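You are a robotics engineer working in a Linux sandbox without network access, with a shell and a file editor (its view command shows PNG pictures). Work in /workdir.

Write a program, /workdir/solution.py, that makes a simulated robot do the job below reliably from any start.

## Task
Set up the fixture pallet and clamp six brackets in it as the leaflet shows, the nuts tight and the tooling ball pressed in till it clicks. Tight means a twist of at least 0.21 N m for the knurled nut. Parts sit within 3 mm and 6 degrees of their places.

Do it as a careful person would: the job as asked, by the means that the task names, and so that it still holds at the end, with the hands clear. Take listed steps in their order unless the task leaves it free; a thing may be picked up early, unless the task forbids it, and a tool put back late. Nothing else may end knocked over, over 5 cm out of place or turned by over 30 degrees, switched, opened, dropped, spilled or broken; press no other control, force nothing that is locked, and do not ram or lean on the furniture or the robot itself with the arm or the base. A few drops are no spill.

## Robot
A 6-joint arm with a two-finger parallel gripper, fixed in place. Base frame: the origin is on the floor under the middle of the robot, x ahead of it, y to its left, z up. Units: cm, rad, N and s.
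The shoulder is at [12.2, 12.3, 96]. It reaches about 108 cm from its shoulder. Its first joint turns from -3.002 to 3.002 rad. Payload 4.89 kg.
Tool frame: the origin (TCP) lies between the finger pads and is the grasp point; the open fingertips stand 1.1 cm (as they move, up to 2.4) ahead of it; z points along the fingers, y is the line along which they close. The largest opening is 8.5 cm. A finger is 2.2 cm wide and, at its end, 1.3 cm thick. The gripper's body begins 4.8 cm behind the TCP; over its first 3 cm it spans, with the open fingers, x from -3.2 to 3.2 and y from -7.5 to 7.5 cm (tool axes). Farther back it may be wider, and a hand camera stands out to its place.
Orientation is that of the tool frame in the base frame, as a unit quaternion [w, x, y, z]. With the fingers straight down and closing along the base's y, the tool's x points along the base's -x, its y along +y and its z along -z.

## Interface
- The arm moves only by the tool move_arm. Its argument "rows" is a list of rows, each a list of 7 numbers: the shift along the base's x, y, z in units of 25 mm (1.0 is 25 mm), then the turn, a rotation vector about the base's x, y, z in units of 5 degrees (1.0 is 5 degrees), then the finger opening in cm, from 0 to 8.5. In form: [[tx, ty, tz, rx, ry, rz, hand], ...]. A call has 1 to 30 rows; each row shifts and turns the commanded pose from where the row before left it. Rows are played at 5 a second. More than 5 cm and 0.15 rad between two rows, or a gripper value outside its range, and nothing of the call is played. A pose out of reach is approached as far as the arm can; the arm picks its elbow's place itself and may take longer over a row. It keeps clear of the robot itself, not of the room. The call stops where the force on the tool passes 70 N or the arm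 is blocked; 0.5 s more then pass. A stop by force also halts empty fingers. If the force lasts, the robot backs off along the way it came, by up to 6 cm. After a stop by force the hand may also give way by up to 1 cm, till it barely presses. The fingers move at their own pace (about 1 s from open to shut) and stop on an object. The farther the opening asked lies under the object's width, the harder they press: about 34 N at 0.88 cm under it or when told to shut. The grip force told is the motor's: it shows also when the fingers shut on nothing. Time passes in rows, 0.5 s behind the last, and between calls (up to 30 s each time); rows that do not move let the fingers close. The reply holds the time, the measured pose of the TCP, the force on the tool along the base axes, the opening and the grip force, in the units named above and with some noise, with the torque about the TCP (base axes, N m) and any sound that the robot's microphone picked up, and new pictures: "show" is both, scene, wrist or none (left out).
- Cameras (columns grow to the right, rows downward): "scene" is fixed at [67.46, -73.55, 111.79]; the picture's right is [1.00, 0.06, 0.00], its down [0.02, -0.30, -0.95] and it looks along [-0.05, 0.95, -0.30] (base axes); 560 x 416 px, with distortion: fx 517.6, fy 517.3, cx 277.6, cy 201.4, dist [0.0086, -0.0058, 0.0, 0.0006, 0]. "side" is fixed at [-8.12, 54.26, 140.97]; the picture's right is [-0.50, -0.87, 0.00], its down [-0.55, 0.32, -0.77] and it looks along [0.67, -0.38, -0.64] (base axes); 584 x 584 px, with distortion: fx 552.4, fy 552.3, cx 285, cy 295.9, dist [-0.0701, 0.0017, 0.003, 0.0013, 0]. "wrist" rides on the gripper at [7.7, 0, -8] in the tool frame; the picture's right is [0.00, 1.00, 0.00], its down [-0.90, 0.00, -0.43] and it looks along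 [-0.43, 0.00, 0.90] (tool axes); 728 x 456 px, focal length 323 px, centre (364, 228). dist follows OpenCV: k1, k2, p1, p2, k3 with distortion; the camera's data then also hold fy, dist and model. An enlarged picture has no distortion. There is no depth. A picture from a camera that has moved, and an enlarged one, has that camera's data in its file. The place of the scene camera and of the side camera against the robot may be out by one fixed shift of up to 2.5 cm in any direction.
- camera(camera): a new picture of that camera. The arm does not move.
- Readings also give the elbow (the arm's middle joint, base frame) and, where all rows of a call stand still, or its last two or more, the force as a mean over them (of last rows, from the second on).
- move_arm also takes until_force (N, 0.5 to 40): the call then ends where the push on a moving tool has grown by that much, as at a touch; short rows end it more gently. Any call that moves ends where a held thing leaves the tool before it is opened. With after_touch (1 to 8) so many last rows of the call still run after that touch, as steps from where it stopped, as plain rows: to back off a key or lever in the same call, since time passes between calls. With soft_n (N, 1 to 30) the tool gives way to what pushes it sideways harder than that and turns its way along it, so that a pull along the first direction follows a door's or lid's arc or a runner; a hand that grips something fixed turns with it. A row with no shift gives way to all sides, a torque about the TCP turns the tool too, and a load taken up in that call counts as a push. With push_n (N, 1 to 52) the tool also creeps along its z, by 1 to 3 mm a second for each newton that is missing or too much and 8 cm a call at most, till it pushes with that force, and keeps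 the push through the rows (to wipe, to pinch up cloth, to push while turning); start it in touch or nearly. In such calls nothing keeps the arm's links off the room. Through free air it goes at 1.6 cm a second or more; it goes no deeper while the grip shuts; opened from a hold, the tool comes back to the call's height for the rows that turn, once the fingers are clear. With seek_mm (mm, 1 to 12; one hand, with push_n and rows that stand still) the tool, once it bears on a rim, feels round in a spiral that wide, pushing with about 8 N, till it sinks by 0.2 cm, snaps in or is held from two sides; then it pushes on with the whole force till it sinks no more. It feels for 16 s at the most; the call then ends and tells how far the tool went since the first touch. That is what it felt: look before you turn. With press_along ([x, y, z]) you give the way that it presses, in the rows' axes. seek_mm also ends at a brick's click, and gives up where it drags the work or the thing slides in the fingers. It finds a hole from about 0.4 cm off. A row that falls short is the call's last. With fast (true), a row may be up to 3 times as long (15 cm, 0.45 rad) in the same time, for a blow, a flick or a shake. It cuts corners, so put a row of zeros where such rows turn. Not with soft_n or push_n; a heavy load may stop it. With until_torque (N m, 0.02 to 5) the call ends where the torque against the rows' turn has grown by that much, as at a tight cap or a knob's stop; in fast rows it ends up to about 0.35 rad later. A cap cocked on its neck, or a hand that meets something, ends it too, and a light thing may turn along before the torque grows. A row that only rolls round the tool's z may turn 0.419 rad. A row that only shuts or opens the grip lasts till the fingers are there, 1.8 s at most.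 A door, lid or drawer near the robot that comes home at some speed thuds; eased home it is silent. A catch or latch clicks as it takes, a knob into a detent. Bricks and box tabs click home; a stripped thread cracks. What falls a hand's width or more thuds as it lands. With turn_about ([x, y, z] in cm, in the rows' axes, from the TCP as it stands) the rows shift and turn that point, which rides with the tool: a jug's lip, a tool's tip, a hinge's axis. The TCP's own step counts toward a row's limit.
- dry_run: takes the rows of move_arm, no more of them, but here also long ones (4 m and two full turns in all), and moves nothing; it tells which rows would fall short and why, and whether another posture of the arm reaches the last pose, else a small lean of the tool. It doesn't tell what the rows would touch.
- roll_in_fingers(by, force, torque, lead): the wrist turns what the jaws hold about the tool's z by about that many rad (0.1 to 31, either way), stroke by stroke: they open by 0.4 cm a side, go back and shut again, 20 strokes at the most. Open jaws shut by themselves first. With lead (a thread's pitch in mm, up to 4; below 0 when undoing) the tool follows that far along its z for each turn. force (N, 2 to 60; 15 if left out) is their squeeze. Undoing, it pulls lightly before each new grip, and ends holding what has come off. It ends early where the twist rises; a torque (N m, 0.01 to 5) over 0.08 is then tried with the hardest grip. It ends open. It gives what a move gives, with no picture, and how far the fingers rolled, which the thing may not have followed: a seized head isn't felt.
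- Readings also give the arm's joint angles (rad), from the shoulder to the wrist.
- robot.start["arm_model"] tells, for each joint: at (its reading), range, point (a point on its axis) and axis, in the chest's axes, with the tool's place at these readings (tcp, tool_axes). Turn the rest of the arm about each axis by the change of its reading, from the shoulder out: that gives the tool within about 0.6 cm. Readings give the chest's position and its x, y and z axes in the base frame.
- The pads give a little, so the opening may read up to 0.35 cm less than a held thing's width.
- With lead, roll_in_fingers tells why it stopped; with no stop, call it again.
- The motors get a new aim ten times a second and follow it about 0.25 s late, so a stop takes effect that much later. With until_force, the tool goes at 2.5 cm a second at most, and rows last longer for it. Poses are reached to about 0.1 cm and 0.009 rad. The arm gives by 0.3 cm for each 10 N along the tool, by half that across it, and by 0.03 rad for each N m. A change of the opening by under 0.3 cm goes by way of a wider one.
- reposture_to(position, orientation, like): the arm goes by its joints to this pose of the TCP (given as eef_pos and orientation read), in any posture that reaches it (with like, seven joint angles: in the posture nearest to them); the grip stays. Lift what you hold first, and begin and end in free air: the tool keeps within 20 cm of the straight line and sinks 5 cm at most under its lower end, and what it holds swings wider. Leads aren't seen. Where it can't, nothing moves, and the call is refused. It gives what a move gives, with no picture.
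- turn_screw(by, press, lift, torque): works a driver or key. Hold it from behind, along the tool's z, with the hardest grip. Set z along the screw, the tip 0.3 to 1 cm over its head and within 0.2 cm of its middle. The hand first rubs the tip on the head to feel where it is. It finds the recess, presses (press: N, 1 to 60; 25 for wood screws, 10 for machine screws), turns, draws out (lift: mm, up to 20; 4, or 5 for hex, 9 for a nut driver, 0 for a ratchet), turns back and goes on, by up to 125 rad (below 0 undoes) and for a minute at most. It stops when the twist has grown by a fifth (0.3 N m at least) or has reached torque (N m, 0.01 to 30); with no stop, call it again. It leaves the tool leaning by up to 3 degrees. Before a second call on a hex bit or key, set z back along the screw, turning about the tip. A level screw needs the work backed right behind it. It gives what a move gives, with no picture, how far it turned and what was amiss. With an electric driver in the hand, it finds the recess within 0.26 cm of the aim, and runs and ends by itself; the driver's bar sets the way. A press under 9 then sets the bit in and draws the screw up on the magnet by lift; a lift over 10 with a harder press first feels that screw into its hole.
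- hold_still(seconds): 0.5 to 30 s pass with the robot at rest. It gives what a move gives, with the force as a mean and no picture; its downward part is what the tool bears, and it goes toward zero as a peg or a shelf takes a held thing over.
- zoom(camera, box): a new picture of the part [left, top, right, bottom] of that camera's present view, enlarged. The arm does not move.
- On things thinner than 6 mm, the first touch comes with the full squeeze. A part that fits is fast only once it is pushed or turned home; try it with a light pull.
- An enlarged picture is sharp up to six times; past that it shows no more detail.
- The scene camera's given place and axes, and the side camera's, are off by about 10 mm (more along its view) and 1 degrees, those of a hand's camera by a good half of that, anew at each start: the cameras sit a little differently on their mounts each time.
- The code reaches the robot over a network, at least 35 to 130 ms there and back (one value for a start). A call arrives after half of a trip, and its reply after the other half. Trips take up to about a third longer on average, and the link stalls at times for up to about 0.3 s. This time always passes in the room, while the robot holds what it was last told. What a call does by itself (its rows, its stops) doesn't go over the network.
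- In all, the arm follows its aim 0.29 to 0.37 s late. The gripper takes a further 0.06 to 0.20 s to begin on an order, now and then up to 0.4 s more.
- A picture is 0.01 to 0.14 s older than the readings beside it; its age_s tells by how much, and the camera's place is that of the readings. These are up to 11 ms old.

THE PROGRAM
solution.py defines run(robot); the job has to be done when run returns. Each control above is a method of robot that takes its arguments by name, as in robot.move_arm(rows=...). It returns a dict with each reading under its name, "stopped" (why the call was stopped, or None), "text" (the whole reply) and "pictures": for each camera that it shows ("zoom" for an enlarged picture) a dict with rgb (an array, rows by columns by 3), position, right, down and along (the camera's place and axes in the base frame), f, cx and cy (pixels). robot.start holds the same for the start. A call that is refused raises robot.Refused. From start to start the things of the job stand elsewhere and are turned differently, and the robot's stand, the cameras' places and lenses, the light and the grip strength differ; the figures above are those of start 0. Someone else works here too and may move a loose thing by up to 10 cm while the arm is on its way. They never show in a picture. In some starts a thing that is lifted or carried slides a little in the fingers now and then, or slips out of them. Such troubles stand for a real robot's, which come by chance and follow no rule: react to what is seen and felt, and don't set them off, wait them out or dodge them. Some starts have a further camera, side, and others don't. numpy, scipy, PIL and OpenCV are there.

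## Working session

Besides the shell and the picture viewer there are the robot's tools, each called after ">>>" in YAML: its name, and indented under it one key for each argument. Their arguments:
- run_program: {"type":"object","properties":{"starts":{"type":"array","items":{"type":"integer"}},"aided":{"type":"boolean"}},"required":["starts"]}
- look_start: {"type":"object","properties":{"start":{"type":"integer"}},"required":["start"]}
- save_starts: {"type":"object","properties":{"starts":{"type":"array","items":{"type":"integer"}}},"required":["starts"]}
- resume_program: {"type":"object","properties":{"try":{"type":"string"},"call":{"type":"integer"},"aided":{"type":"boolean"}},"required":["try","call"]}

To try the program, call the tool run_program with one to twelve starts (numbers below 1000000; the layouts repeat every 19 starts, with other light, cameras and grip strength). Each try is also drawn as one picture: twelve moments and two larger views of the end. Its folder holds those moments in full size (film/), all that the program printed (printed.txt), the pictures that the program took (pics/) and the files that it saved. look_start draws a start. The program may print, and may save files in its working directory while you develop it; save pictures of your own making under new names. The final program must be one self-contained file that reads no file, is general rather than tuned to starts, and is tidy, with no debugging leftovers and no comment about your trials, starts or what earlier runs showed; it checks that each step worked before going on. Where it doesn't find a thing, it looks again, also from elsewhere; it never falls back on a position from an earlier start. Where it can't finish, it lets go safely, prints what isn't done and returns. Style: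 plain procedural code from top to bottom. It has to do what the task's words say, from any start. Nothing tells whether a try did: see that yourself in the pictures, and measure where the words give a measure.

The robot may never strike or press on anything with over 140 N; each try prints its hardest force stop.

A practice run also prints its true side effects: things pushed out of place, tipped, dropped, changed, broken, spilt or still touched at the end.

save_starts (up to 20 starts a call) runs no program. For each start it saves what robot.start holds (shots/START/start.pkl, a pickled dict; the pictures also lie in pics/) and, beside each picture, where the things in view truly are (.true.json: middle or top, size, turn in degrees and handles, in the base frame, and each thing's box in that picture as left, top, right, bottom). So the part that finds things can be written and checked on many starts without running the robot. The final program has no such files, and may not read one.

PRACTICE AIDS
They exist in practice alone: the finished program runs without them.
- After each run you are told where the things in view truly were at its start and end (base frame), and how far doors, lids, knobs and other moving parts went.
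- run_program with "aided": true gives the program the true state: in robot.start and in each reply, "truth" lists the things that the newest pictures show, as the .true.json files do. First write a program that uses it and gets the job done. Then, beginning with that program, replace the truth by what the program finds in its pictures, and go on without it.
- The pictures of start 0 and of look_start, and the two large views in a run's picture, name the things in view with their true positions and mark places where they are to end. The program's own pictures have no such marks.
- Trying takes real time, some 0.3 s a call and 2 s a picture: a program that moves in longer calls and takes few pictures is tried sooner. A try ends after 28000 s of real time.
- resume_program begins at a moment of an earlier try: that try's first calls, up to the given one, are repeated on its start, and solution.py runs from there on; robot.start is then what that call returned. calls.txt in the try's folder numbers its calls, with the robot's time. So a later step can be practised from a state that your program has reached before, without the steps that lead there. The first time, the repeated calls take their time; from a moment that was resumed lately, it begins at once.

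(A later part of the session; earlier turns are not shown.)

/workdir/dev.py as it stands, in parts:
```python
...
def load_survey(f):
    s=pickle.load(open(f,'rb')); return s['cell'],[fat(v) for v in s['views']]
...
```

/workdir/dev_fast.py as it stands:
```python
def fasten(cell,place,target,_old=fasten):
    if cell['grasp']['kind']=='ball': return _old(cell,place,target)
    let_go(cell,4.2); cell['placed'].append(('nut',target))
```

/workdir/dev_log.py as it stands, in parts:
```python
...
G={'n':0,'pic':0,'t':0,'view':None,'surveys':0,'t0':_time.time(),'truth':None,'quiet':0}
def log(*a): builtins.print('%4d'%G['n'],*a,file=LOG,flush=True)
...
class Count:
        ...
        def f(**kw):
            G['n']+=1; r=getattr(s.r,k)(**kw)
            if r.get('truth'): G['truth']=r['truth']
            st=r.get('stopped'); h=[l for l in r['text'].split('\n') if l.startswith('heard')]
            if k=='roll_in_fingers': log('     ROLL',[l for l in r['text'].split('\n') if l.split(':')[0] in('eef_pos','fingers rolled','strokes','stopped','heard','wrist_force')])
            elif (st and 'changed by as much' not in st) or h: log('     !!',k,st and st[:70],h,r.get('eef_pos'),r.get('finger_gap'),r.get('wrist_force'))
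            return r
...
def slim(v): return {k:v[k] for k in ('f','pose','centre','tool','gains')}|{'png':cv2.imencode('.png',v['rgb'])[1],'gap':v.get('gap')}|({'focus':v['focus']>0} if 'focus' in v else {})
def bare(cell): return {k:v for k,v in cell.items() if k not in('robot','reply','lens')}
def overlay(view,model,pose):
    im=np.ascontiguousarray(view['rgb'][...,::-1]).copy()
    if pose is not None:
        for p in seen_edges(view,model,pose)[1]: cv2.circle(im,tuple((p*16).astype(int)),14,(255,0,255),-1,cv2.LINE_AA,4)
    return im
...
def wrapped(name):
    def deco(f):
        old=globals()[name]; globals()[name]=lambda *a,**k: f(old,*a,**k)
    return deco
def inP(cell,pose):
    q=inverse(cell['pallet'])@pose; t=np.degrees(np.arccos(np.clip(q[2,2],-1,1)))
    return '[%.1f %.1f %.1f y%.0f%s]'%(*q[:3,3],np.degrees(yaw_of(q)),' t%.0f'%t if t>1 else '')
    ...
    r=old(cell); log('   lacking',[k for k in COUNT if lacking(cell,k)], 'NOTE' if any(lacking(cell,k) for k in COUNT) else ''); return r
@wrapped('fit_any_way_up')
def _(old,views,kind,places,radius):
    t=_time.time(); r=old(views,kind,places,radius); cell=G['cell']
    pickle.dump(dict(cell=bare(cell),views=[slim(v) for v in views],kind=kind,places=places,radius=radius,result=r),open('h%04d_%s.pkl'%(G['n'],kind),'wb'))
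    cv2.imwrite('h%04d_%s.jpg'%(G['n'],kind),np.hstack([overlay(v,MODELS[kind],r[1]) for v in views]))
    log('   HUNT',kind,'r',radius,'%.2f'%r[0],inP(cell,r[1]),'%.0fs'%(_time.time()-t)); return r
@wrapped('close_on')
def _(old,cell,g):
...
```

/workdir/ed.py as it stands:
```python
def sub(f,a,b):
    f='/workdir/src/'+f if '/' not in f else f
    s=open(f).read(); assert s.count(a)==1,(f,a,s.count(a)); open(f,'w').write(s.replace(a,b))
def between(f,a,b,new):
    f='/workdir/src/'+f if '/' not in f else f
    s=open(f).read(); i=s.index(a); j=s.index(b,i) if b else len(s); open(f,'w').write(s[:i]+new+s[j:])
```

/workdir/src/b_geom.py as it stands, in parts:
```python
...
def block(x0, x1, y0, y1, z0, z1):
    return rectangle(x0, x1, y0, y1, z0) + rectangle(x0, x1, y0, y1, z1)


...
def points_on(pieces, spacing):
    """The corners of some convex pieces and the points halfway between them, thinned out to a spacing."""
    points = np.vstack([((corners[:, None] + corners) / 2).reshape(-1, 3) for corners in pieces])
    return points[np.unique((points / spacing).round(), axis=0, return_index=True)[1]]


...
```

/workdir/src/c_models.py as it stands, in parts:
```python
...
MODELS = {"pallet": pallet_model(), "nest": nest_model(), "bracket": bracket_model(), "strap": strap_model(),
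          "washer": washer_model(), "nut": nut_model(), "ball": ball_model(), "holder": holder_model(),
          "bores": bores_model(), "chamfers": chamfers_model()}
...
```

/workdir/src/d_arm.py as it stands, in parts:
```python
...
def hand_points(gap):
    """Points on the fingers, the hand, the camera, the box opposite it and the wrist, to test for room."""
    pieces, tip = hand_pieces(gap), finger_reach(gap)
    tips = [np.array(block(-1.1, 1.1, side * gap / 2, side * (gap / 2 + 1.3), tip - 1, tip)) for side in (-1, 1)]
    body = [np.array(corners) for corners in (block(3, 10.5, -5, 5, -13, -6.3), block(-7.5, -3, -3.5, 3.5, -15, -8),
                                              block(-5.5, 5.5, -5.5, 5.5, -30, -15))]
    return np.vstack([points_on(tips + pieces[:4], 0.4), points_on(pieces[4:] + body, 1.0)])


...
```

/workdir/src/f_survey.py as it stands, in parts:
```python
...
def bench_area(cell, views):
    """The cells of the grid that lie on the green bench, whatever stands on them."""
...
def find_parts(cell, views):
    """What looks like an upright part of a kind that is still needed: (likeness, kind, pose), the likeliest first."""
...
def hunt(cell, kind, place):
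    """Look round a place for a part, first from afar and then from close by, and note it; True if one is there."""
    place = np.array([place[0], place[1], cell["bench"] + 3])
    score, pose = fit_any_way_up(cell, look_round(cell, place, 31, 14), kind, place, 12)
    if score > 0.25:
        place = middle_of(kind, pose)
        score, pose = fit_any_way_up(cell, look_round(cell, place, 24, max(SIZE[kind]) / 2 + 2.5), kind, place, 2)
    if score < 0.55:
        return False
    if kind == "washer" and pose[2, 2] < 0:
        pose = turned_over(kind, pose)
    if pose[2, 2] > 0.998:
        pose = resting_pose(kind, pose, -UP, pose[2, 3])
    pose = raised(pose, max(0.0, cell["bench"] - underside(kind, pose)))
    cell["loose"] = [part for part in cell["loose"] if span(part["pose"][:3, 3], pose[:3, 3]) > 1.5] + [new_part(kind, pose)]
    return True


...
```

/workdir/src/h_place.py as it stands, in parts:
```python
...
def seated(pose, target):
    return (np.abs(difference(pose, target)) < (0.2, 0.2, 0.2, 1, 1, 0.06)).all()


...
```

View /workdir/m.png

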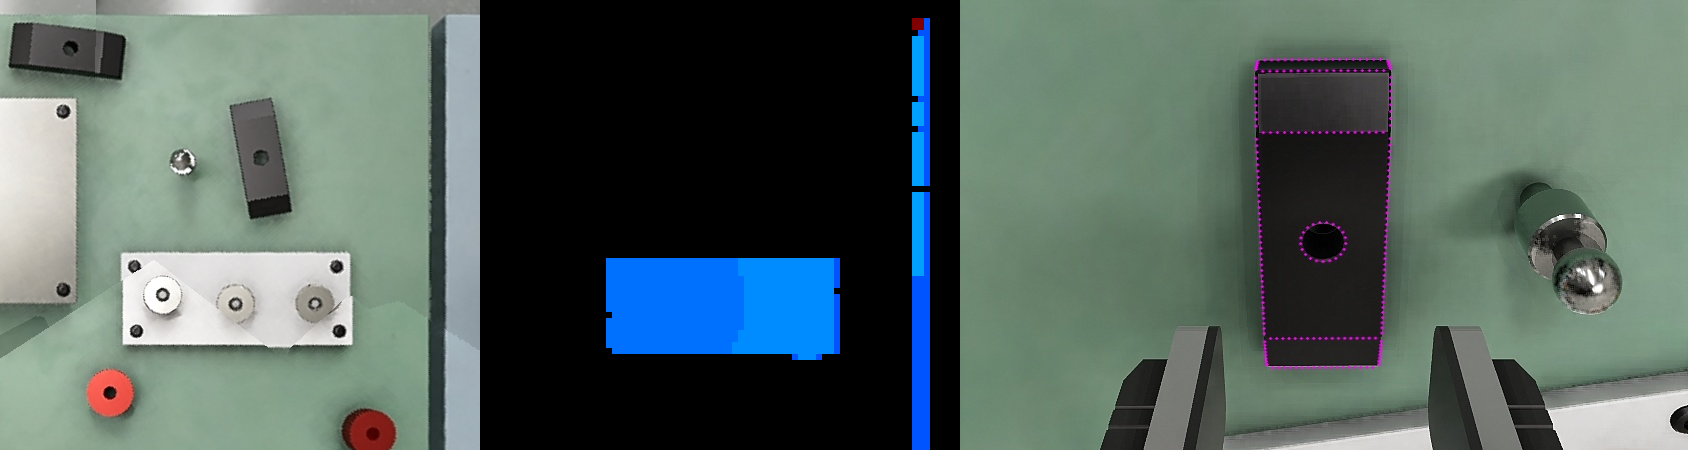

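```bash
cd /workdir && python3 - <<'E'
from ed import *
between('d_arm.py','    tips = [np.array(block(-1.1','    body = [','''    tips = [np.array(block(-1.1, 1.1, side * gap / 2, side * (gap / 2 + 1.3), tip - 1, tip)) for side in (-1, 1)]
    backs = [np.linspace((x, side * (gap / 2 + 1.4), tip - 0.7), (x, side * (gap / 2 + 3.15), tip - 4.7), 6)
             for x in (-0.8, 0, 0.8) for side in (-1, 1)]
''')
sub('d_arm.py','points_on(tips + pieces[:4], 0.4)','points_on(tips + backs + pieces[:4], 0.4)')
sub('h_place.py','(0.2, 0.2, 0.2, 1, 1, 0.06)','(0.2, 0.2, 0.27, 1, 1, 0.06)')
sub('f_survey.py','if score < 0.55:','if score < 0.46:')
between('/workdir/dev_log.py',"@wrapped('fit_any_way_up')","@wrapped('close_on')",'''@wrapped('fit_any_way_up')
def _(old,cell,views,kind,place,radius):
    t=_time.time(); r=old(cell,views,kind,place,radius)
    pickle.dump(dict(cell=bare(cell),views=[slim(v) for v in views],kind=kind,place=place,radius=radius,result=r),open('h%04d_%s.pkl'%(G['n'],kind),'wb'))
    cv2.imwrite('h%04d_%s.jpg'%(G['n'],kind),np.hstack([overlay(v,MODELS[kind],r[1]) for v in views]))
    log('   HUNT',kind,'r',radius,'%.2f'%r[0],inP(cell,r[1])); return r
''')
E
cat > t20.py <<'E'
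from dev import *
import sys
from multiprocessing import Pool
cv2.setNumThreads(1)
def one(f):
    cell,views=load_survey(f); cell['area']=bench_area(cell,views); r=find_parts(cell,views)
    print(f[9:17],' | '.join(k+' '+' '.join('%.2f'%s for s,kk,p in r if kk==k) for k in ('nut','holder','washer','ball')),flush=True)
Pool(2).map(one,sys.argv[1:],1)
E
timeout 570 python3 t20.py runs/018_start{20,33,22,25,27,34}/survey1.pkl; ./build.sh dev_log.py dev_fast.py dev_drop.py
```

```text
start20/ nut 0.85 0.84 0.79 | holder 0.82 | washer 0.68 0.56 0.45 0.38 0.34 | ball 0.77
start33/ nut 0.84 0.78 0.76 | holder 0.73 | washer 0.65 0.61 0.57 0.51 0.35 0.35 | ball 0.71
start25/ nut 0.96 0.95 0.95 | holder 0.76 | washer 0.77 0.67 0.64 0.45 0.36 | ball 0.68 0.45 0.44 0.39 0.38 0.33
start22/ nut 0.89 0.87 0.79 | holder 0.70 0.46 | washer 0.81 0.63 0.59 0.41 0.38 | ball 0.53 0.38 0.35 0.35 0.34
start27/ nut 0.97 0.96 0.91 | holder 0.81 | washer 0.75 0.64 0.63 0.36 | ball 0.61 0.44 0.36 0.34 0.34 0.34
start34/ nut 0.95 0.90 0.89 | holder 0.76 | washer 0.82 0.81 0.63 0.39 0.34 0.33 | ball 0.54 0.43 0.35
built
```

>>> run_program:
  starts: [20,22,19,23,24,31,35,36,37,21,26,30]

```text
start 20: the program ran to its end; ended at 2053 s after 924 calls; force stops 0; side effects: none; picture: runs/019_start20/film.png
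truly, at the start (base frame, cm): twin nest middle [63.1, 40.8, 75.7], turned 61.0 degrees; pallet bracket middle [31.8, 53.8, 75.8], turned -147.0 degrees; pallet bracket middle [44.3, 65.5, 75.8], turned -109.0 degrees; strap clamp middle [73.4, 6.1, 74.6], turned -4.0 degrees; thick washer middle [79.5, 10.3, 76.0], turned -45.0 degrees; twin nest middle [70.7, 29.7, 75.7], turned -31.0 degrees; pallet bracket middle [38.2, 40.9, 76.2], turned 127.0 degrees; pallet bracket middle [59.3, 52.8, 75.8], turned -83.0 degrees; strap clamp middle [75.9, 21.0, 74.6], turned 78.0 degrees; thick washer middle [83.1, 6.7, 76.0], turned -45.0 degrees; twin nest middle [85.9, 25.1, 75.7], turned 142.0 degrees; pallet bracket middle [24.4, 46.5, 75.8], turned -106.0 degrees; pallet bracket middle [46.0, 46.6, 76.2], turned -120.0 degrees; strap clamp middle [81.9, -6.9, 74.6], turned 166.0 degrees; thick washer middle [86.6, 3.2, 76.0], turned -45.0 degrees; knurled nut middle [94.9, 5.3, 74.9], turned 29.0 degrees
truly, at the end (base frame, cm): twin nest middle [51.4, 27.5, 77.9], turned -45.0 degrees; pallet bracket middle [59.7, 19.1, 78.9], turned -45.0 degrees; pallet bracket middle [63.3, 15.6, 78.8], turned -45.0 degrees; strap clamp middle [60.5, 17.6, 80.7], turned -7.0 degrees; thick washer middle [79.5, 10.3, 76.0], turned -45.0 degrees; twin nest middle [58.2, 20.7, 77.9], turned -45.0 degrees; pallet bracket middle [56.5, 22.4, 78.8], turned -45.0 degrees; pallet bracket middle [66.7, 12.2, 78.8], turned -45.0 degrees; strap clamp middle [51.4, 27.6, 80.6], turned -45.0 degrees; thick washer middle [83.1, 6.7, 76.0], turned -45.0 degrees; twin nest middle [65.0, 13.9, 77.9], turned 135.0 degrees; pallet bracket middle [49.7, 29.2, 78.8], turned -45.0 degrees;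 pallet bracket middle [53.1, 25.7, 78.8], turned -45.0 degrees; strap clamp middle [68.0, 29.6, 74.6], turned -45.0 degrees; thick washer middle [86.6, 3.2, 76.0], turned -45.0 degrees; knurled nut middle [94.9, 5.3, 74.9], turned 29.0 degrees
Not done: 3 x nut, 2 x strap, 1 x bracket, 3 x washer, 1 x ball not fitted.

start 22: the program ran to its end; ended at 1890 s after 1035 calls; force stops 0; side effects: none; picture: runs/019_start22/film.png
truly, at the start (base frame, cm): twin nest middle [62.2, 47.7, 75.7], turned 138.0 degrees; pallet bracket middle [39.7, 55.7, 76.2], turned 127.0 degrees; pallet bracket middle [34.5, 64.2, 75.8], turned -98.0 degrees; strap clamp middle [70.6, 10.0, 74.6], turned 41.0 degrees; thick washer middle [79.5, 17.3, 76.0], turned -45.0 degrees; twin nest middle [73.2, 42.4, 75.7], turned -60.0 degrees; pallet bracket middle [63.3, 56.7, 75.8], turned 45.0 degrees; pallet bracket middle [55.1, 63.5, 75.8], turned -170.0 degrees; strap clamp middle [75.7, 5.6, 74.6], turned 37.0 degrees; thick washer middle [83.1, 13.8, 76.0], turned -45.0 degrees; twin nest middle [107.0, 32.0, 75.7], turned -94.0 degrees; pallet bracket middle [36.7, 46.5, 76.2], turned 31.0 degrees; pallet bracket middle [41.6, 31.6, 75.8], turned 34.0 degrees; strap clamp middle [79.5, 31.4, 74.6], turned 5.0 degrees; thick washer middle [86.6, 10.3, 76.0], turned -45.0 degrees; knurled nut middle [83.9, 23.3, 74.9], turned -26.0 degrees
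truly, at the end (base frame, cm): twin nest middle [58.2, 27.8, 77.9], turned 135.0 degrees; pallet bracket middle [53.1, 33.0, 78.8], turned -45.0 degrees; pallet bracket middle [63.3, 22.8, 78.8], turned -45.0 degrees; strap clamp middle [58.2, 27.8, 80.6], turned -45.0 degrees; thick washer middle [58.2, 27.8, 81.5], turned 11.0 degrees; twin nest middle [51.4, 34.6, 77.9], turned -45.0 degrees; pallet bracket middle [66.7, 19.4, 78.8], turned -45.0 degrees; pallet bracket middle [49.7, 36.4, 78.8], turned -45.0 degrees; strap clamp middle [65.0, 21.1, 80.6], turned 144.0 degrees; thick washer middle [65.0, 21.1, 81.5], turned 32.0 degrees; twin nest middle [65.0, 21.1, 77.9], turned -45.0 degrees; pallet bracket middle [59.9, 26.1, 78.8], turned -45.0 degrees; pallet bracket middle [56.6, 29.5, 78.8], turned -45.0 degrees; strap clamp middle [51.4, 34.6, 80.6], turned -45.0 degrees; thick washer middle [51.5, 34.6, 81.5], turned -96.0 degrees; knurled nut middle [51.4, 34.6, 83.4], turned 1.0 degrees
Not done: 1 x nut, 1 x ball not fitted.

start 19: the program ran to its end; ended at 1257 s after 632 calls; force stops 0; side effects: none; picture: runs/019_start19/film.png
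truly, at the start (base frame, cm): twin nest middle [58.6, 34.2, 75.7], turned 135.0 degrees; pallet bracket middle [29.7, 47.9, 75.8], turned 128.0 degrees; pallet bracket middle [33.3, 27.7, 76.2], turned 109.0 degrees; strap clamp middle [68.6, -12.5, 74.6], turned 57.0 degrees; thick washer middle [76.0, -0.4, 76.0], turned -45.0 degrees; twin nest middle [66.2, 21.0, 75.7], turned -26.0 degrees; pallet bracket middle [44.6, 31.9, 76.2], turned 158.0 degrees; pallet bracket middle [23.9, 40.2, 75.8], turned 111.0 degrees; strap clamp middle [86.5, -13.9, 74.6], turned -73.0 degrees; thick washer middle [79.5, -3.9, 76.0], turned -45.0 degrees; twin nest middle [80.3, 14.6, 75.7], turned 117.0 degrees; pallet bracket middle [48.2, 53.9, 75.8], turned 47.0 degrees; pallet bracket middle [50.1, 44.6, 75.8], turned 128.0 degrees; strap clamp middle [75.7, -18.5, 74.6], turned -165.0 degrees; thick washer middle [83.1, -7.4, 76.0], turned -45.0 degrees; knurled nut middle [59.4, -7.9, 74.9], turned 163.0 degrees
truly, at the end (base frame, cm): twin nest middle [47.9, 16.9, 77.9], turned 135.0 degrees; pallet bracket middle [59.7, 5.0, 78.8], turned -45.0 degrees; pallet bracket middle [52.9, 11.8, 78.8], turned -45.0 degrees; strap clamp middle [68.6, -12.5, 74.6], turned 57.0 degrees; thick washer middle [76.0, -0.4, 76.0], turned -45.0 degrees; twin nest middle [61.4, 3.3, 77.9], turned -45.0 degrees; pallet bracket middle [49.6, 15.3, 78.8], turned -45.0 degrees; pallet bracket middle [56.4, 8.4, 78.8], turned -45.0 degrees; strap clamp middle [86.5, -13.9, 74.6], turned -73.0 degrees; thick washer middle [79.5, -3.9, 76.0], turned -45.0 degrees; twin nest middle [54.6, 10.1, 77.9], turned 135.0 degrees; pallet bracket middle [52.3, 60.9, 75.0], turned -115.0 degrees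; pallet bracket middle [46.2, 18.6, 78.8], turned -45.0 degrees; strap clamp middle [75.7, -18.5, 74.6], turned -165.0 degrees; thick washer middle [83.1, -7.4, 76.0], turned -45.0 degrees; knurled nut middle [59.4, -7.9, 74.9], turned 163.0 degrees
Not done: 3 x nut, 3 x strap, 1 x bracket, 3 x washer, 1 x ball not fitted.

start 23: the program ran to its end; ended at 1605 s after 766 calls; force stops 0; side effects: strap on the floor; picture: runs/019_start23/film.png
truly, at the start (base frame, cm): twin nest middle [64.3, 56.1, 75.7], turned 121.0 degrees; pallet bracket middle [35.4, 59.4, 76.2], turned -50.0 degrees; pallet bracket middle [31.3, 66.5, 75.8], turned 158.0 degrees; strap clamp middle [73.7, 14.4, 74.6], turned 11.0 degrees; thick washer middle [79.5, 24.4, 76.0], turned -45.0 degrees; twin nest middle [72.3, 46.7, 75.7], turned -58.0 degrees; pallet bracket middle [54.7, 72.0, 75.8], turned -166.0 degrees; pallet bracket middle [41.9, 80.3, 75.8], turned -6.0 degrees; strap clamp middle [78.8, 5.3, 74.6], turned -27.0 degrees; thick washer middle [83.1, 20.9, 76.0], turned -45.0 degrees; twin nest middle [82.7, 36.8, 75.7], turned 34.0 degrees; pallet bracket middle [36.2, 45.1, 75.8], turned 44.0 degrees; pallet bracket middle [25.6, 62.4, 75.8], turned 49.0 degrees; strap clamp middle [85.3, 10.4, 74.6], turned 2.0 degrees; thick washer middle [86.6, 17.3, 76.0], turned -45.0 degrees; knurled nut middle [62.6, 44.7, 74.9], turned -118.0 degrees
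truly, at the end (base frame, cm): twin nest middle [65.0, 28.1, 77.9], turned 135.0 degrees; pallet bracket middle [53.1, 39.9, 78.8], turned -45.0 degrees; pallet bracket middle [56.5, 36.6, 78.8], turned -45.0 degrees; strap clamp middle [51.5, 41.6, 80.6], turned -45.0 degrees; thick washer middle [79.5, 24.4, 76.0], turned -45.0 degrees; twin nest middle [58.2, 34.9, 77.9], turned -45.0 degrees; pallet bracket middle [66.7, 26.4, 78.8], turned -45.0 degrees; pallet bracket middle [63.4, 29.8, 78.8], turned -45.0 degrees; strap clamp middle [58.2, 34.9, 80.6], turned -45.0 degrees; thick washer middle [83.1, 20.9, 76.0], turned -45.0 degrees; twin nest middle [51.4, 41.6, 77.9], turned 135.0 degrees; pallet bracket middle [49.7, 43.3, 78.8], turned -45.0 degrees; pallet bracket middle [59.9, 33.2, 78.8], turned -45.0 degrees; strap clamp middle [52.2, 26.2, 0.6], turned 114.0 degrees; thick washer middle [86.6, 17.3, 76.0], turned -45.0 degrees; knurled nut middle [63.0, 44.9, 74.9], turned -117.0 degrees
Not done: 3 x nut, 1 x strap, 3 x washer, 1 x ball not fitted.

start 24: the program ran to its end; ended at 1434 s after 597 calls; force stops 0; side effects: none; picture: runs/019_start24/film.png
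truly, at the start (base frame, cm): twin nest middle [57.1, 59.4, 75.7], turned -145.0 degrees; pallet bracket middle [53.6, 71.3, 75.8], turned 144.0 degrees; pallet bracket middle [45.3, 54.9, 75.8], turned 134.0 degrees; strap clamp middle [58.0, 22.8, 74.6], turned -43.0 degrees; thick washer middle [76.0, 27.9, 76.0], turned -45.0 degrees; twin nest middle [67.3, 52.7, 75.7], turned -43.0 degrees; pallet bracket middle [35.1, 59.6, 76.2], turned -45.0 degrees; pallet bracket middle [25.5, 68.7, 75.8], turned 130.0 degrees; strap clamp middle [72.0, 17.9, 74.6], turned 66.0 degrees; thick washer middle [79.5, 24.4, 76.0], turned -45.0 degrees; twin nest middle [74.3, 41.8, 75.7], turned -57.0 degrees; pallet bracket middle [33.1, 75.1, 75.8], turned -41.0 degrees; pallet bracket middle [26.1, 57.9, 75.8], turned -138.0 degrees; strap clamp middle [75.1, 11.6, 74.6], turned 43.0 degrees; thick washer middle [83.1, 20.9, 76.0], turned -45.0 degrees; knurled nut middle [81.5, 36.1, 74.9], turned -27.0 degrees
truly, at the end (base frame, cm): twin nest middle [61.5, 31.6, 77.9], turned 135.0 degrees; pallet bracket middle [46.1, 46.9, 78.8], turned -45.0 degrees; pallet bracket middle [56.4, 36.8, 78.8], turned -45.0 degrees; strap clamp middle [58.0, 22.8, 74.6], turned -43.0 degrees; thick washer middle [76.0, 27.9, 76.0], turned -45.0 degrees; twin nest middle [47.9, 45.2, 77.9], turned -45.0 degrees; pallet bracket middle [59.8, 33.3, 78.8], turned -45.0 degrees; pallet bracket middle [49.5, 43.5, 78.8], turned -45.0 degrees; strap clamp middle [72.0, 17.9, 74.6], turned 66.0 degrees; thick washer middle [79.5, 24.4, 76.0], turned -45.0 degrees; twin nest middle [54.7, 38.4, 77.9], turned -45.0 degrees; pallet bracket middle [61.0, 36.4, 81.0], turned 45.0 degrees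; pallet bracket middle [53.0, 40.0, 78.8], turned -45.0 degrees; strap clamp middle [75.1, 11.6, 74.6], turned 43.0 degrees; thick washer middle [83.1, 20.9, 76.0], turned -45.0 degrees; knurled nut middle [81.5, 36.1, 74.9], turned -27.0 degrees
Not done: 3 x nut, 3 x strap, 1 x bracket, 3 x washer, 1 x ball not fitted.

start 31: the program ran to its end; ended at 1861 s after 822 calls; force stops 1, the hardest at 70 N; side effects: strap on the floor; picture: runs/019_start31/film.png
truly, at the start (base frame, cm): twin nest middle [47.8, 48.1, 75.7], turned -42.0 degrees; pallet bracket middle [50.2, 63.4, 75.8], turned 20.0 degrees; pallet bracket middle [21.9, 50.2, 76.2], turned 5.0 degrees; strap clamp middle [54.8, 9.2, 74.6], turned -47.0 degrees; thick washer middle [65.4, 17.3, 76.0], turned -45.0 degrees; twin nest middle [55.2, 38.3, 75.7], turned 80.0 degrees; pallet bracket middle [16.3, 60.2, 75.8], turned -17.0 degrees; pallet bracket middle [23.2, 65.8, 75.8], turned -44.0 degrees; strap clamp middle [62.9, 6.4, 74.6], turned -124.0 degrees; thick washer middle [68.9, 13.8, 76.0], turned -45.0 degrees; twin nest middle [66.0, 32.0, 75.7], turned 140.0 degrees; pallet bracket middle [53.8, 54.8, 75.8], turned 32.0 degrees; pallet bracket middle [30.7, 69.6, 75.8], turned 47.0 degrees; strap clamp middle [77.7, 6.0, 74.6], turned -164.0 degrees; thick washer middle [72.5, 10.3, 76.0], turned -45.0 degrees; knurled nut middle [60.2, 47.3, 74.9], turned 79.0 degrees
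truly, at the end (base frame, cm): twin nest middle [37.2, 34.6, 77.9], turned -45.0 degrees; pallet bracket middle [45.7, 26.1, 78.8], turned -45.0 degrees; pallet bracket middle [52.6, 19.3, 78.8], turned -45.0 degrees; strap clamp middle [11.5, -74.6, 0.6], turned -102.0 degrees; thick washer middle [65.4, 17.3, 76.0], turned -45.0 degrees; twin nest middle [50.8, 21.0, 77.9], turned 135.0 degrees; pallet bracket middle [39.0, 32.9, 78.8], turned -45.0 degrees; pallet bracket middle [49.1, 22.7, 78.8], turned -45.0 degrees; strap clamp middle [37.2, 34.6, 80.6], turned 135.0 degrees; thick washer middle [68.9, 13.8, 76.0], turned -45.0 degrees; twin nest middle [44.0, 27.8, 77.9], turned 135.0 degrees; pallet bracket middle [42.3, 29.5, 78.8], turned -45.0 degrees; pallet bracket middle [35.5, 36.2, 78.8], turned -45.0 degrees; strap clamp middle [44.0, 27.7, 80.6], turned 135.0 degrees; thick washer middle [72.5, 10.3, 76.0], turned -45.0 degrees; knurled nut middle [60.2, 47.3, 74.9], turned 79.0 degrees
Not done: 3 x nut, 1 x strap, 3 x washer, 1 x ball not fitted.

start 35: the program ran to its end; ended at 2344 s after 978 calls; force stops 1, the hardest at 100 N; side effects: none; picture: runs/019_start35/film.png
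truly, at the start (base frame, cm): twin nest middle [58.8, 43.2, 75.7], turned -15.0 degrees; pallet bracket middle [41.5, 19.1, 75.8], turned -106.0 degrees; pallet bracket middle [32.0, 63.8, 75.8], turned -25.0 degrees; strap clamp middle [63.4, 4.4, 74.6], turned 38.0 degrees; thick washer middle [72.5, 10.3, 76.0], turned -45.0 degrees; twin nest middle [63.2, 29.5, 75.7], turned -146.0 degrees; pallet bracket middle [30.1, 43.8, 76.2], turned 9.0 degrees; pallet bracket middle [50.6, 53.2, 75.8], turned -58.0 degrees; strap clamp middle [67.0, -2.0, 74.6], turned 49.0 degrees; thick washer middle [76.0, 6.7, 76.0], turned -45.0 degrees; twin nest middle [76.0, 20.6, 75.7], turned 25.0 degrees; pallet bracket middle [40.0, 47.4, 76.2], turned 82.0 degrees; pallet bracket middle [29.2, 30.8, 75.8], turned -115.0 degrees; strap clamp middle [73.5, -7.5, 74.6], turned 52.0 degrees; thick washer middle [79.5, 3.2, 76.0], turned -45.0 degrees; knurled nut middle [89.3, 21.2, 74.9], turned -132.0 degrees
truly, at the end (base frame, cm): twin nest middle [51.1, 20.7, 77.9], turned -45.0 degrees; pallet bracket middle [56.3, 15.6, 78.8], turned -45.0 degrees; pallet bracket middle [59.7, 12.3, 78.8], turned -45.0 degrees; strap clamp middle [51.1, 20.7, 80.6], turned -45.0 degrees; thick washer middle [72.2, -3.1, 75.1], turned 98.0 degrees; twin nest middle [57.9, 13.9, 77.9], turned 135.0 degrees; pallet bracket middle [46.1, 25.8, 78.8], turned -45.0 degrees; pallet bracket middle [52.8, 19.0, 78.8], turned -45.0 degrees; strap clamp middle [44.4, 27.6, 80.6], turned -45.0 degrees; thick washer middle [44.3, 27.5, 81.5], turned 9.0 degrees; twin nest middle [44.3, 27.5, 77.9], turned -45.0 degrees; pallet bracket middle [49.5, 22.5, 78.8], turned -45.0 degrees; pallet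 bracket middle [42.7, 29.2, 78.8], turned -45.0 degrees; strap clamp middle [57.9, 14.0, 80.6], turned 135.0 degrees; thick washer middle [51.1, 20.8, 81.5], turned 2.0 degrees; knurled nut middle [89.3, 21.2, 74.9], turned -132.0 degrees
Not done: 3 x nut, 1 x washer, 1 x ball not fitted.

start 36: the program ran to its end; ended at 1841 s after 805 calls; force stops 0; side effects: tooling ball on the floor; picture: runs/019_start36/film.png
truly, at the start (base frame, cm): twin nest middle [61.4, 55.6, 75.7], turned 15.0 degrees; pallet bracket middle [33.9, 56.6, 76.2], turned 39.0 degrees; pallet bracket middle [61.0, 70.2, 75.8], turned -48.0 degrees; strap clamp middle [69.2, 12.5, 74.6], turned 57.0 degrees; thick washer middle [76.0, 20.9, 76.0], turned -45.0 degrees; twin nest middle [68.9, 45.6, 75.7], turned -46.0 degrees; pallet bracket middle [22.1, 52.0, 75.8], turned -112.0 degrees; pallet bracket middle [39.3, 36.1, 75.8], turned 31.0 degrees; strap clamp middle [74.0, 2.5, 74.6], turned 44.0 degrees; thick washer middle [79.5, 17.3, 76.0], turned -45.0 degrees; twin nest middle [74.3, 33.5, 75.7], turned -98.0 degrees; pallet bracket middle [39.0, 48.7, 76.2], turned -42.0 degrees; pallet bracket middle [42.0, 57.3, 76.2], turned 98.0 degrees; strap clamp middle [84.6, 4.4, 74.6], turned -152.0 degrees; thick washer middle [83.1, 13.8, 76.0], turned -45.0 degrees; knurled nut middle [78.9, 7.5, 74.9], turned 115.0 degrees
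truly, at the end (base frame, cm): twin nest middle [54.6, 31.3, 77.9], turned -45.0 degrees; pallet bracket middle [46.1, 39.8, 78.8], turned -45.0 degrees; pallet bracket middle [63.1, 22.9, 78.8], turned -45.0 degrees; strap clamp middle [47.8, 38.1, 80.6], turned -45.0 degrees; thick washer middle [76.0, 20.9, 76.0], turned -45.0 degrees; twin nest middle [61.4, 24.5, 77.9], turned 135.0 degrees; pallet bracket middle [59.7, 26.3, 78.8], turned -45.0 degrees; pallet bracket middle [56.3, 29.6, 78.8], turned -45.0 degrees; strap clamp middle [67.6, 16.2, 74.6], turned 12.0 degrees; thick washer middle [79.5, 17.3, 76.0], turned -45.0 degrees; twin nest middle [47.9, 38.1, 77.9], turned -45.0 degrees; pallet bracket middle [52.9, 33.0, 78.8], turned -45.0 degrees; pallet bracket middle [49.6, 36.3, 78.8], turned -45.0 degrees; strap clamp middle [84.6, 4.4, 74.6], turned -152.0 degrees; thick washer middle [83.1, 13.8, 76.0], turned -45.0 degrees; knurled nut middle [78.9, 7.5, 74.9], turned 115.0 degrees
Not done: 3 x nut, 2 x strap, 3 x washer, 1 x ball not fitted.

start 37: the program ran to its end; ended at 2121 s after 1020 calls; force stops 0; side effects: clamp nut on the floor; picture: runs/019_start37/film.png
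truly, at the start (base frame, cm): twin nest middle [56.2, 36.4, 75.7], turned -163.0 degrees; pallet bracket middle [53.2, 52.7, 75.8], turned -89.0 degrees; pallet bracket middle [32.2, 54.0, 75.8], turned -85.0 degrees; strap clamp middle [84.4, 4.4, 74.6], turned -12.0 degrees; thick washer middle [72.5, 3.2, 76.0], turned -45.0 degrees; twin nest middle [62.0, 24.4, 75.7], turned 61.0 degrees; pallet bracket middle [21.4, 31.3, 75.8], turned 69.0 degrees; pallet bracket middle [33.2, 39.0, 76.2], turned 170.0 degrees; strap clamp middle [66.7, -4.2, 74.6], turned 31.0 degrees; thick washer middle [76.0, -0.3, 76.0], turned -45.0 degrees; twin nest middle [69.4, 14.7, 75.7], turned 140.0 degrees; pallet bracket middle [35.4, 31.0, 76.2], turned -42.0 degrees; pallet bracket middle [22.5, 46.2, 75.8], turned -65.0 degrees; strap clamp middle [71.8, -14.5, 74.6], turned -22.0 degrees; thick washer middle [79.6, -3.9, 76.0], turned -45.0 degrees; knurled nut middle [49.0, 5.2, 74.9], turned -29.0 degrees
truly, at the end (base frame, cm): twin nest middle [44.3, 20.5, 77.9], turned 135.0 degrees; pallet bracket middle [46.0, 18.8, 78.8], turned -45.0 degrees; pallet bracket middle [59.6, 5.1, 78.8], turned -45.0 degrees; strap clamp middle [44.3, 20.4, 80.6], turned -45.0 degrees; thick washer middle [44.4, 20.5, 81.5], turned 10.0 degrees; twin nest middle [57.9, 6.8, 77.9], turned 135.0 degrees; pallet bracket middle [52.7, 11.9, 78.8], turned -45.0 degrees; pallet bracket middle [42.6, 22.1, 78.8], turned -45.0 degrees; strap clamp middle [51.1, 13.7, 80.6], turned -45.0 degrees; thick washer middle [57.9, 6.8, 81.5], turned 8.0 degrees; twin nest middle [51.1, 13.7, 77.9], turned 135.0 degrees; pallet bracket middle [49.4, 15.3, 78.8], turned -45.0 degrees; pallet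 bracket middle [56.2, 8.5, 78.8], turned -45.0 degrees; strap clamp middle [58.0, 6.9, 80.6], turned 135.0 degrees; thick washer middle [51.1, 13.7, 81.5], turned 10.0 degrees; knurled nut middle [183.4, -232.8, 0.9], turned -16.0 degrees
Not done: 1 x nut, 1 x ball not fitted.

start 21: the program ran to its end; ended at 1463 s after 784 calls; force stops 0; side effects: none; picture: runs/019_start21/film.png
truly, at the start (base frame, cm): twin nest middle [64.7, 57.3, 75.7], turned -47.0 degrees; pallet bracket middle [38.3, 42.0, 75.8], turned -122.0 degrees; pallet bracket middle [46.0, 35.5, 75.8], turned -165.0 degrees; strap clamp middle [58.9, 21.0, 74.6], turned -53.0 degrees; thick washer middle [79.5, 24.4, 76.0], turned -45.0 degrees; twin nest middle [72.7, 47.7, 75.7], turned -44.0 degrees; pallet bracket middle [38.4, 57.6, 76.2], turned -54.0 degrees; pallet bracket middle [23.1, 59.7, 75.8], turned 153.0 degrees; strap clamp middle [86.7, 8.3, 74.6], turned 59.0 degrees; thick washer middle [83.1, 20.9, 76.0], turned -45.0 degrees; twin nest middle [99.2, 28.2, 75.7], turned -32.0 degrees; pallet bracket middle [59.7, 66.3, 75.8], turned -132.0 degrees; pallet bracket middle [36.8, 72.2, 75.8], turned -173.0 degrees; strap clamp middle [71.9, 16.1, 74.6], turned -159.0 degrees; thick washer middle [86.6, 17.3, 76.0], turned -45.0 degrees; knurled nut middle [83.2, 49.3, 74.9], turned 174.0 degrees
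truly, at the end (base frame, cm): twin nest middle [58.2, 34.9, 77.9], turned -45.0 degrees; pallet bracket middle [49.8, 43.4, 78.8], turned -45.0 degrees; pallet bracket middle [63.3, 29.8, 78.8], turned -44.0 degrees; strap clamp middle [58.1, 34.8, 80.6], turned -45.0 degrees; thick washer middle [79.5, 24.4, 76.0], turned -45.0 degrees; twin nest middle [51.4, 41.7, 77.9], turned -45.0 degrees; pallet bracket middle [53.2, 40.0, 78.8], turned -45.0 degrees; pallet bracket middle [56.5, 36.6, 78.8], turned -44.0 degrees; strap clamp middle [51.4, 41.6, 80.6], turned -45.0 degrees; thick washer middle [83.1, 20.9, 76.0], turned -45.0 degrees; twin nest middle [65.0, 28.1, 77.9], turned 135.0 degrees; pallet bracket middle [59.9, 33.2, 78.8], turned -45.0 degrees; pallet bracket middle [66.7, 26.4, 78.8], turned -45.0 degrees; strap clamp middle [64.9, 28.1, 80.6], turned -45.0 degrees; thick washer middle [67.0, 30.6, 77.9], turned 37.0 degrees; knurled nut middle [83.2, 49.3, 74.9], turned 174.0 degrees
Not done: 3 x nut, 3 x washer, 1 x ball not fitted.

start 26: the program ran to its end; ended at 2425 s after 1055 calls; force stops 0; side effects: none; picture: runs/019_start26/film.png
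truly, at the start (base frame, cm): twin nest middle [53.0, 46.2, 75.7], turned -37.0 degrees; pallet bracket middle [28.0, 65.0, 75.8], turned 97.0 degrees; pallet bracket middle [32.8, 46.7, 76.2], turned 61.0 degrees; strap clamp middle [65.0, 11.9, 74.6], turned 33.0 degrees; thick washer middle [72.5, 17.3, 76.0], turned -45.0 degrees; twin nest middle [65.4, 39.4, 75.7], turned 154.0 degrees; pallet bracket middle [18.1, 53.4, 75.8], turned 121.0 degrees; pallet bracket middle [38.8, 69.1, 75.8], turned -142.0 degrees; strap clamp middle [69.5, 7.4, 74.6], turned 45.0 degrees; thick washer middle [76.0, 13.8, 76.0], turned -45.0 degrees; twin nest middle [78.2, 30.1, 75.7], turned 7.0 degrees; pallet bracket middle [46.0, 62.8, 75.8], turned -57.0 degrees; pallet bracket middle [52.0, 58.8, 75.8], turned -150.0 degrees; strap clamp middle [72.4, -0.3, 74.6], turned 151.0 degrees; thick washer middle [79.6, 10.2, 76.0], turned -43.0 degrees; knurled nut middle [92.7, 24.5, 74.9], turned 23.0 degrees
truly, at the end (base frame, cm): twin nest middle [44.3, 34.6, 77.9], turned -45.0 degrees; pallet bracket middle [49.4, 29.5, 78.8], turned -45.0 degrees; pallet bracket middle [42.6, 36.3, 78.8], turned -45.0 degrees; strap clamp middle [57.9, 21.1, 80.6], turned 135.0 degrees; thick washer middle [55.8, 25.9, 77.4], turned -172.0 degrees; twin nest middle [57.9, 21.0, 77.9], turned 135.0 degrees; pallet bracket middle [46.0, 32.9, 78.8], turned -45.0 degrees; pallet bracket middle [59.6, 19.4, 78.8], turned -45.0 degrees; strap clamp middle [51.1, 27.8, 80.6], turned -45.0 degrees; thick washer middle [51.1, 27.8, 81.5], turned 10.0 degrees; twin nest middle [51.1, 27.8, 77.9], turned -45.0 degrees; pallet bracket middle [56.2, 22.7, 78.8], turned -45.0 degrees;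 pallet bracket middle [52.9, 26.1, 78.8], turned -45.0 degrees; strap clamp middle [44.3, 34.6, 80.6], turned 135.0 degrees; thick washer middle [44.3, 34.5, 81.5], turned 9.0 degrees; knurled nut middle [92.7, 24.5, 74.9], turned 23.0 degrees
Not done: 3 x nut, 1 x washer, 1 x ball not fitted.

start 30: the program ran to its end; ended at 1608 s after 839 calls; force stops 0; side effects: none; picture: runs/019_start30/film.png
truly, at the start (base frame, cm): twin nest middle [58.8, 44.9, 75.7], turned -27.0 degrees; pallet bracket middle [21.3, 39.0, 75.8], turned 13.0 degrees; pallet bracket middle [34.9, 52.8, 76.2], turned -43.0 degrees; strap clamp middle [68.3, 25.9, 74.6], turned 45.0 degrees; thick washer middle [72.5, 10.3, 76.0], turned -45.0 degrees; twin nest middle [64.3, 34.3, 75.7], turned -45.0 degrees; pallet bracket middle [47.9, 60.2, 75.8], turned -163.0 degrees; pallet bracket middle [36.2, 66.0, 75.8], turned 72.0 degrees; strap clamp middle [70.6, -1.0, 74.6], turned 35.0 degrees; thick washer middle [76.0, 6.7, 76.0], turned -45.0 degrees; twin nest middle [81.0, 26.2, 75.7], turned -167.0 degrees; pallet bracket middle [26.7, 58.6, 75.8], turned 44.0 degrees; pallet bracket middle [37.3, 48.9, 76.2], turned -50.0 degrees; strap clamp middle [56.5, 3.1, 74.6], turned -39.0 degrees; thick washer middle [79.5, 3.2, 76.0], turned -45.0 degrees; knurled nut middle [94.3, 16.6, 74.9], turned -46.0 degrees
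truly, at the end (base frame, cm): twin nest middle [44.3, 27.5, 77.9], turned -45.0 degrees; pallet bracket middle [52.9, 19.0, 78.8], turned -45.0 degrees; pallet bracket middle [49.4, 22.4, 78.8], turned -45.0 degrees; strap clamp middle [44.4, 27.5, 80.6], turned -45.0 degrees; thick washer middle [44.3, 27.5, 81.5], turned 9.0 degrees; twin nest middle [57.9, 14.0, 77.9], turned -45.0 degrees; pallet bracket middle [42.6, 29.2, 78.8], turned -45.0 degrees; pallet bracket middle [59.7, 12.3, 78.8], turned -45.0 degrees; strap clamp middle [51.1, 20.8, 80.6], turned -45.0 degrees; thick washer middle [48.0, 24.8, 77.9], turned 63.0 degrees; twin nest middle [51.1, 20.7, 77.9], turned 135.0 degrees; pallet bracket middle [56.2, 15.7, 78.8], turned -45.0 degrees; pallet bracket middle [46.0, 25.8, 78.8], turned -45.0 degrees; strap clamp middle [57.9, 13.9, 80.6], turned -45.0 degrees; thick washer middle [51.1, 20.8, 81.5], turned 11.0 degrees; knurled nut middle [94.3, 16.6, 74.9], turned -46.0 degrees
Not done: 3 x nut, 1 x washer, 1 x ball not fitted.
```

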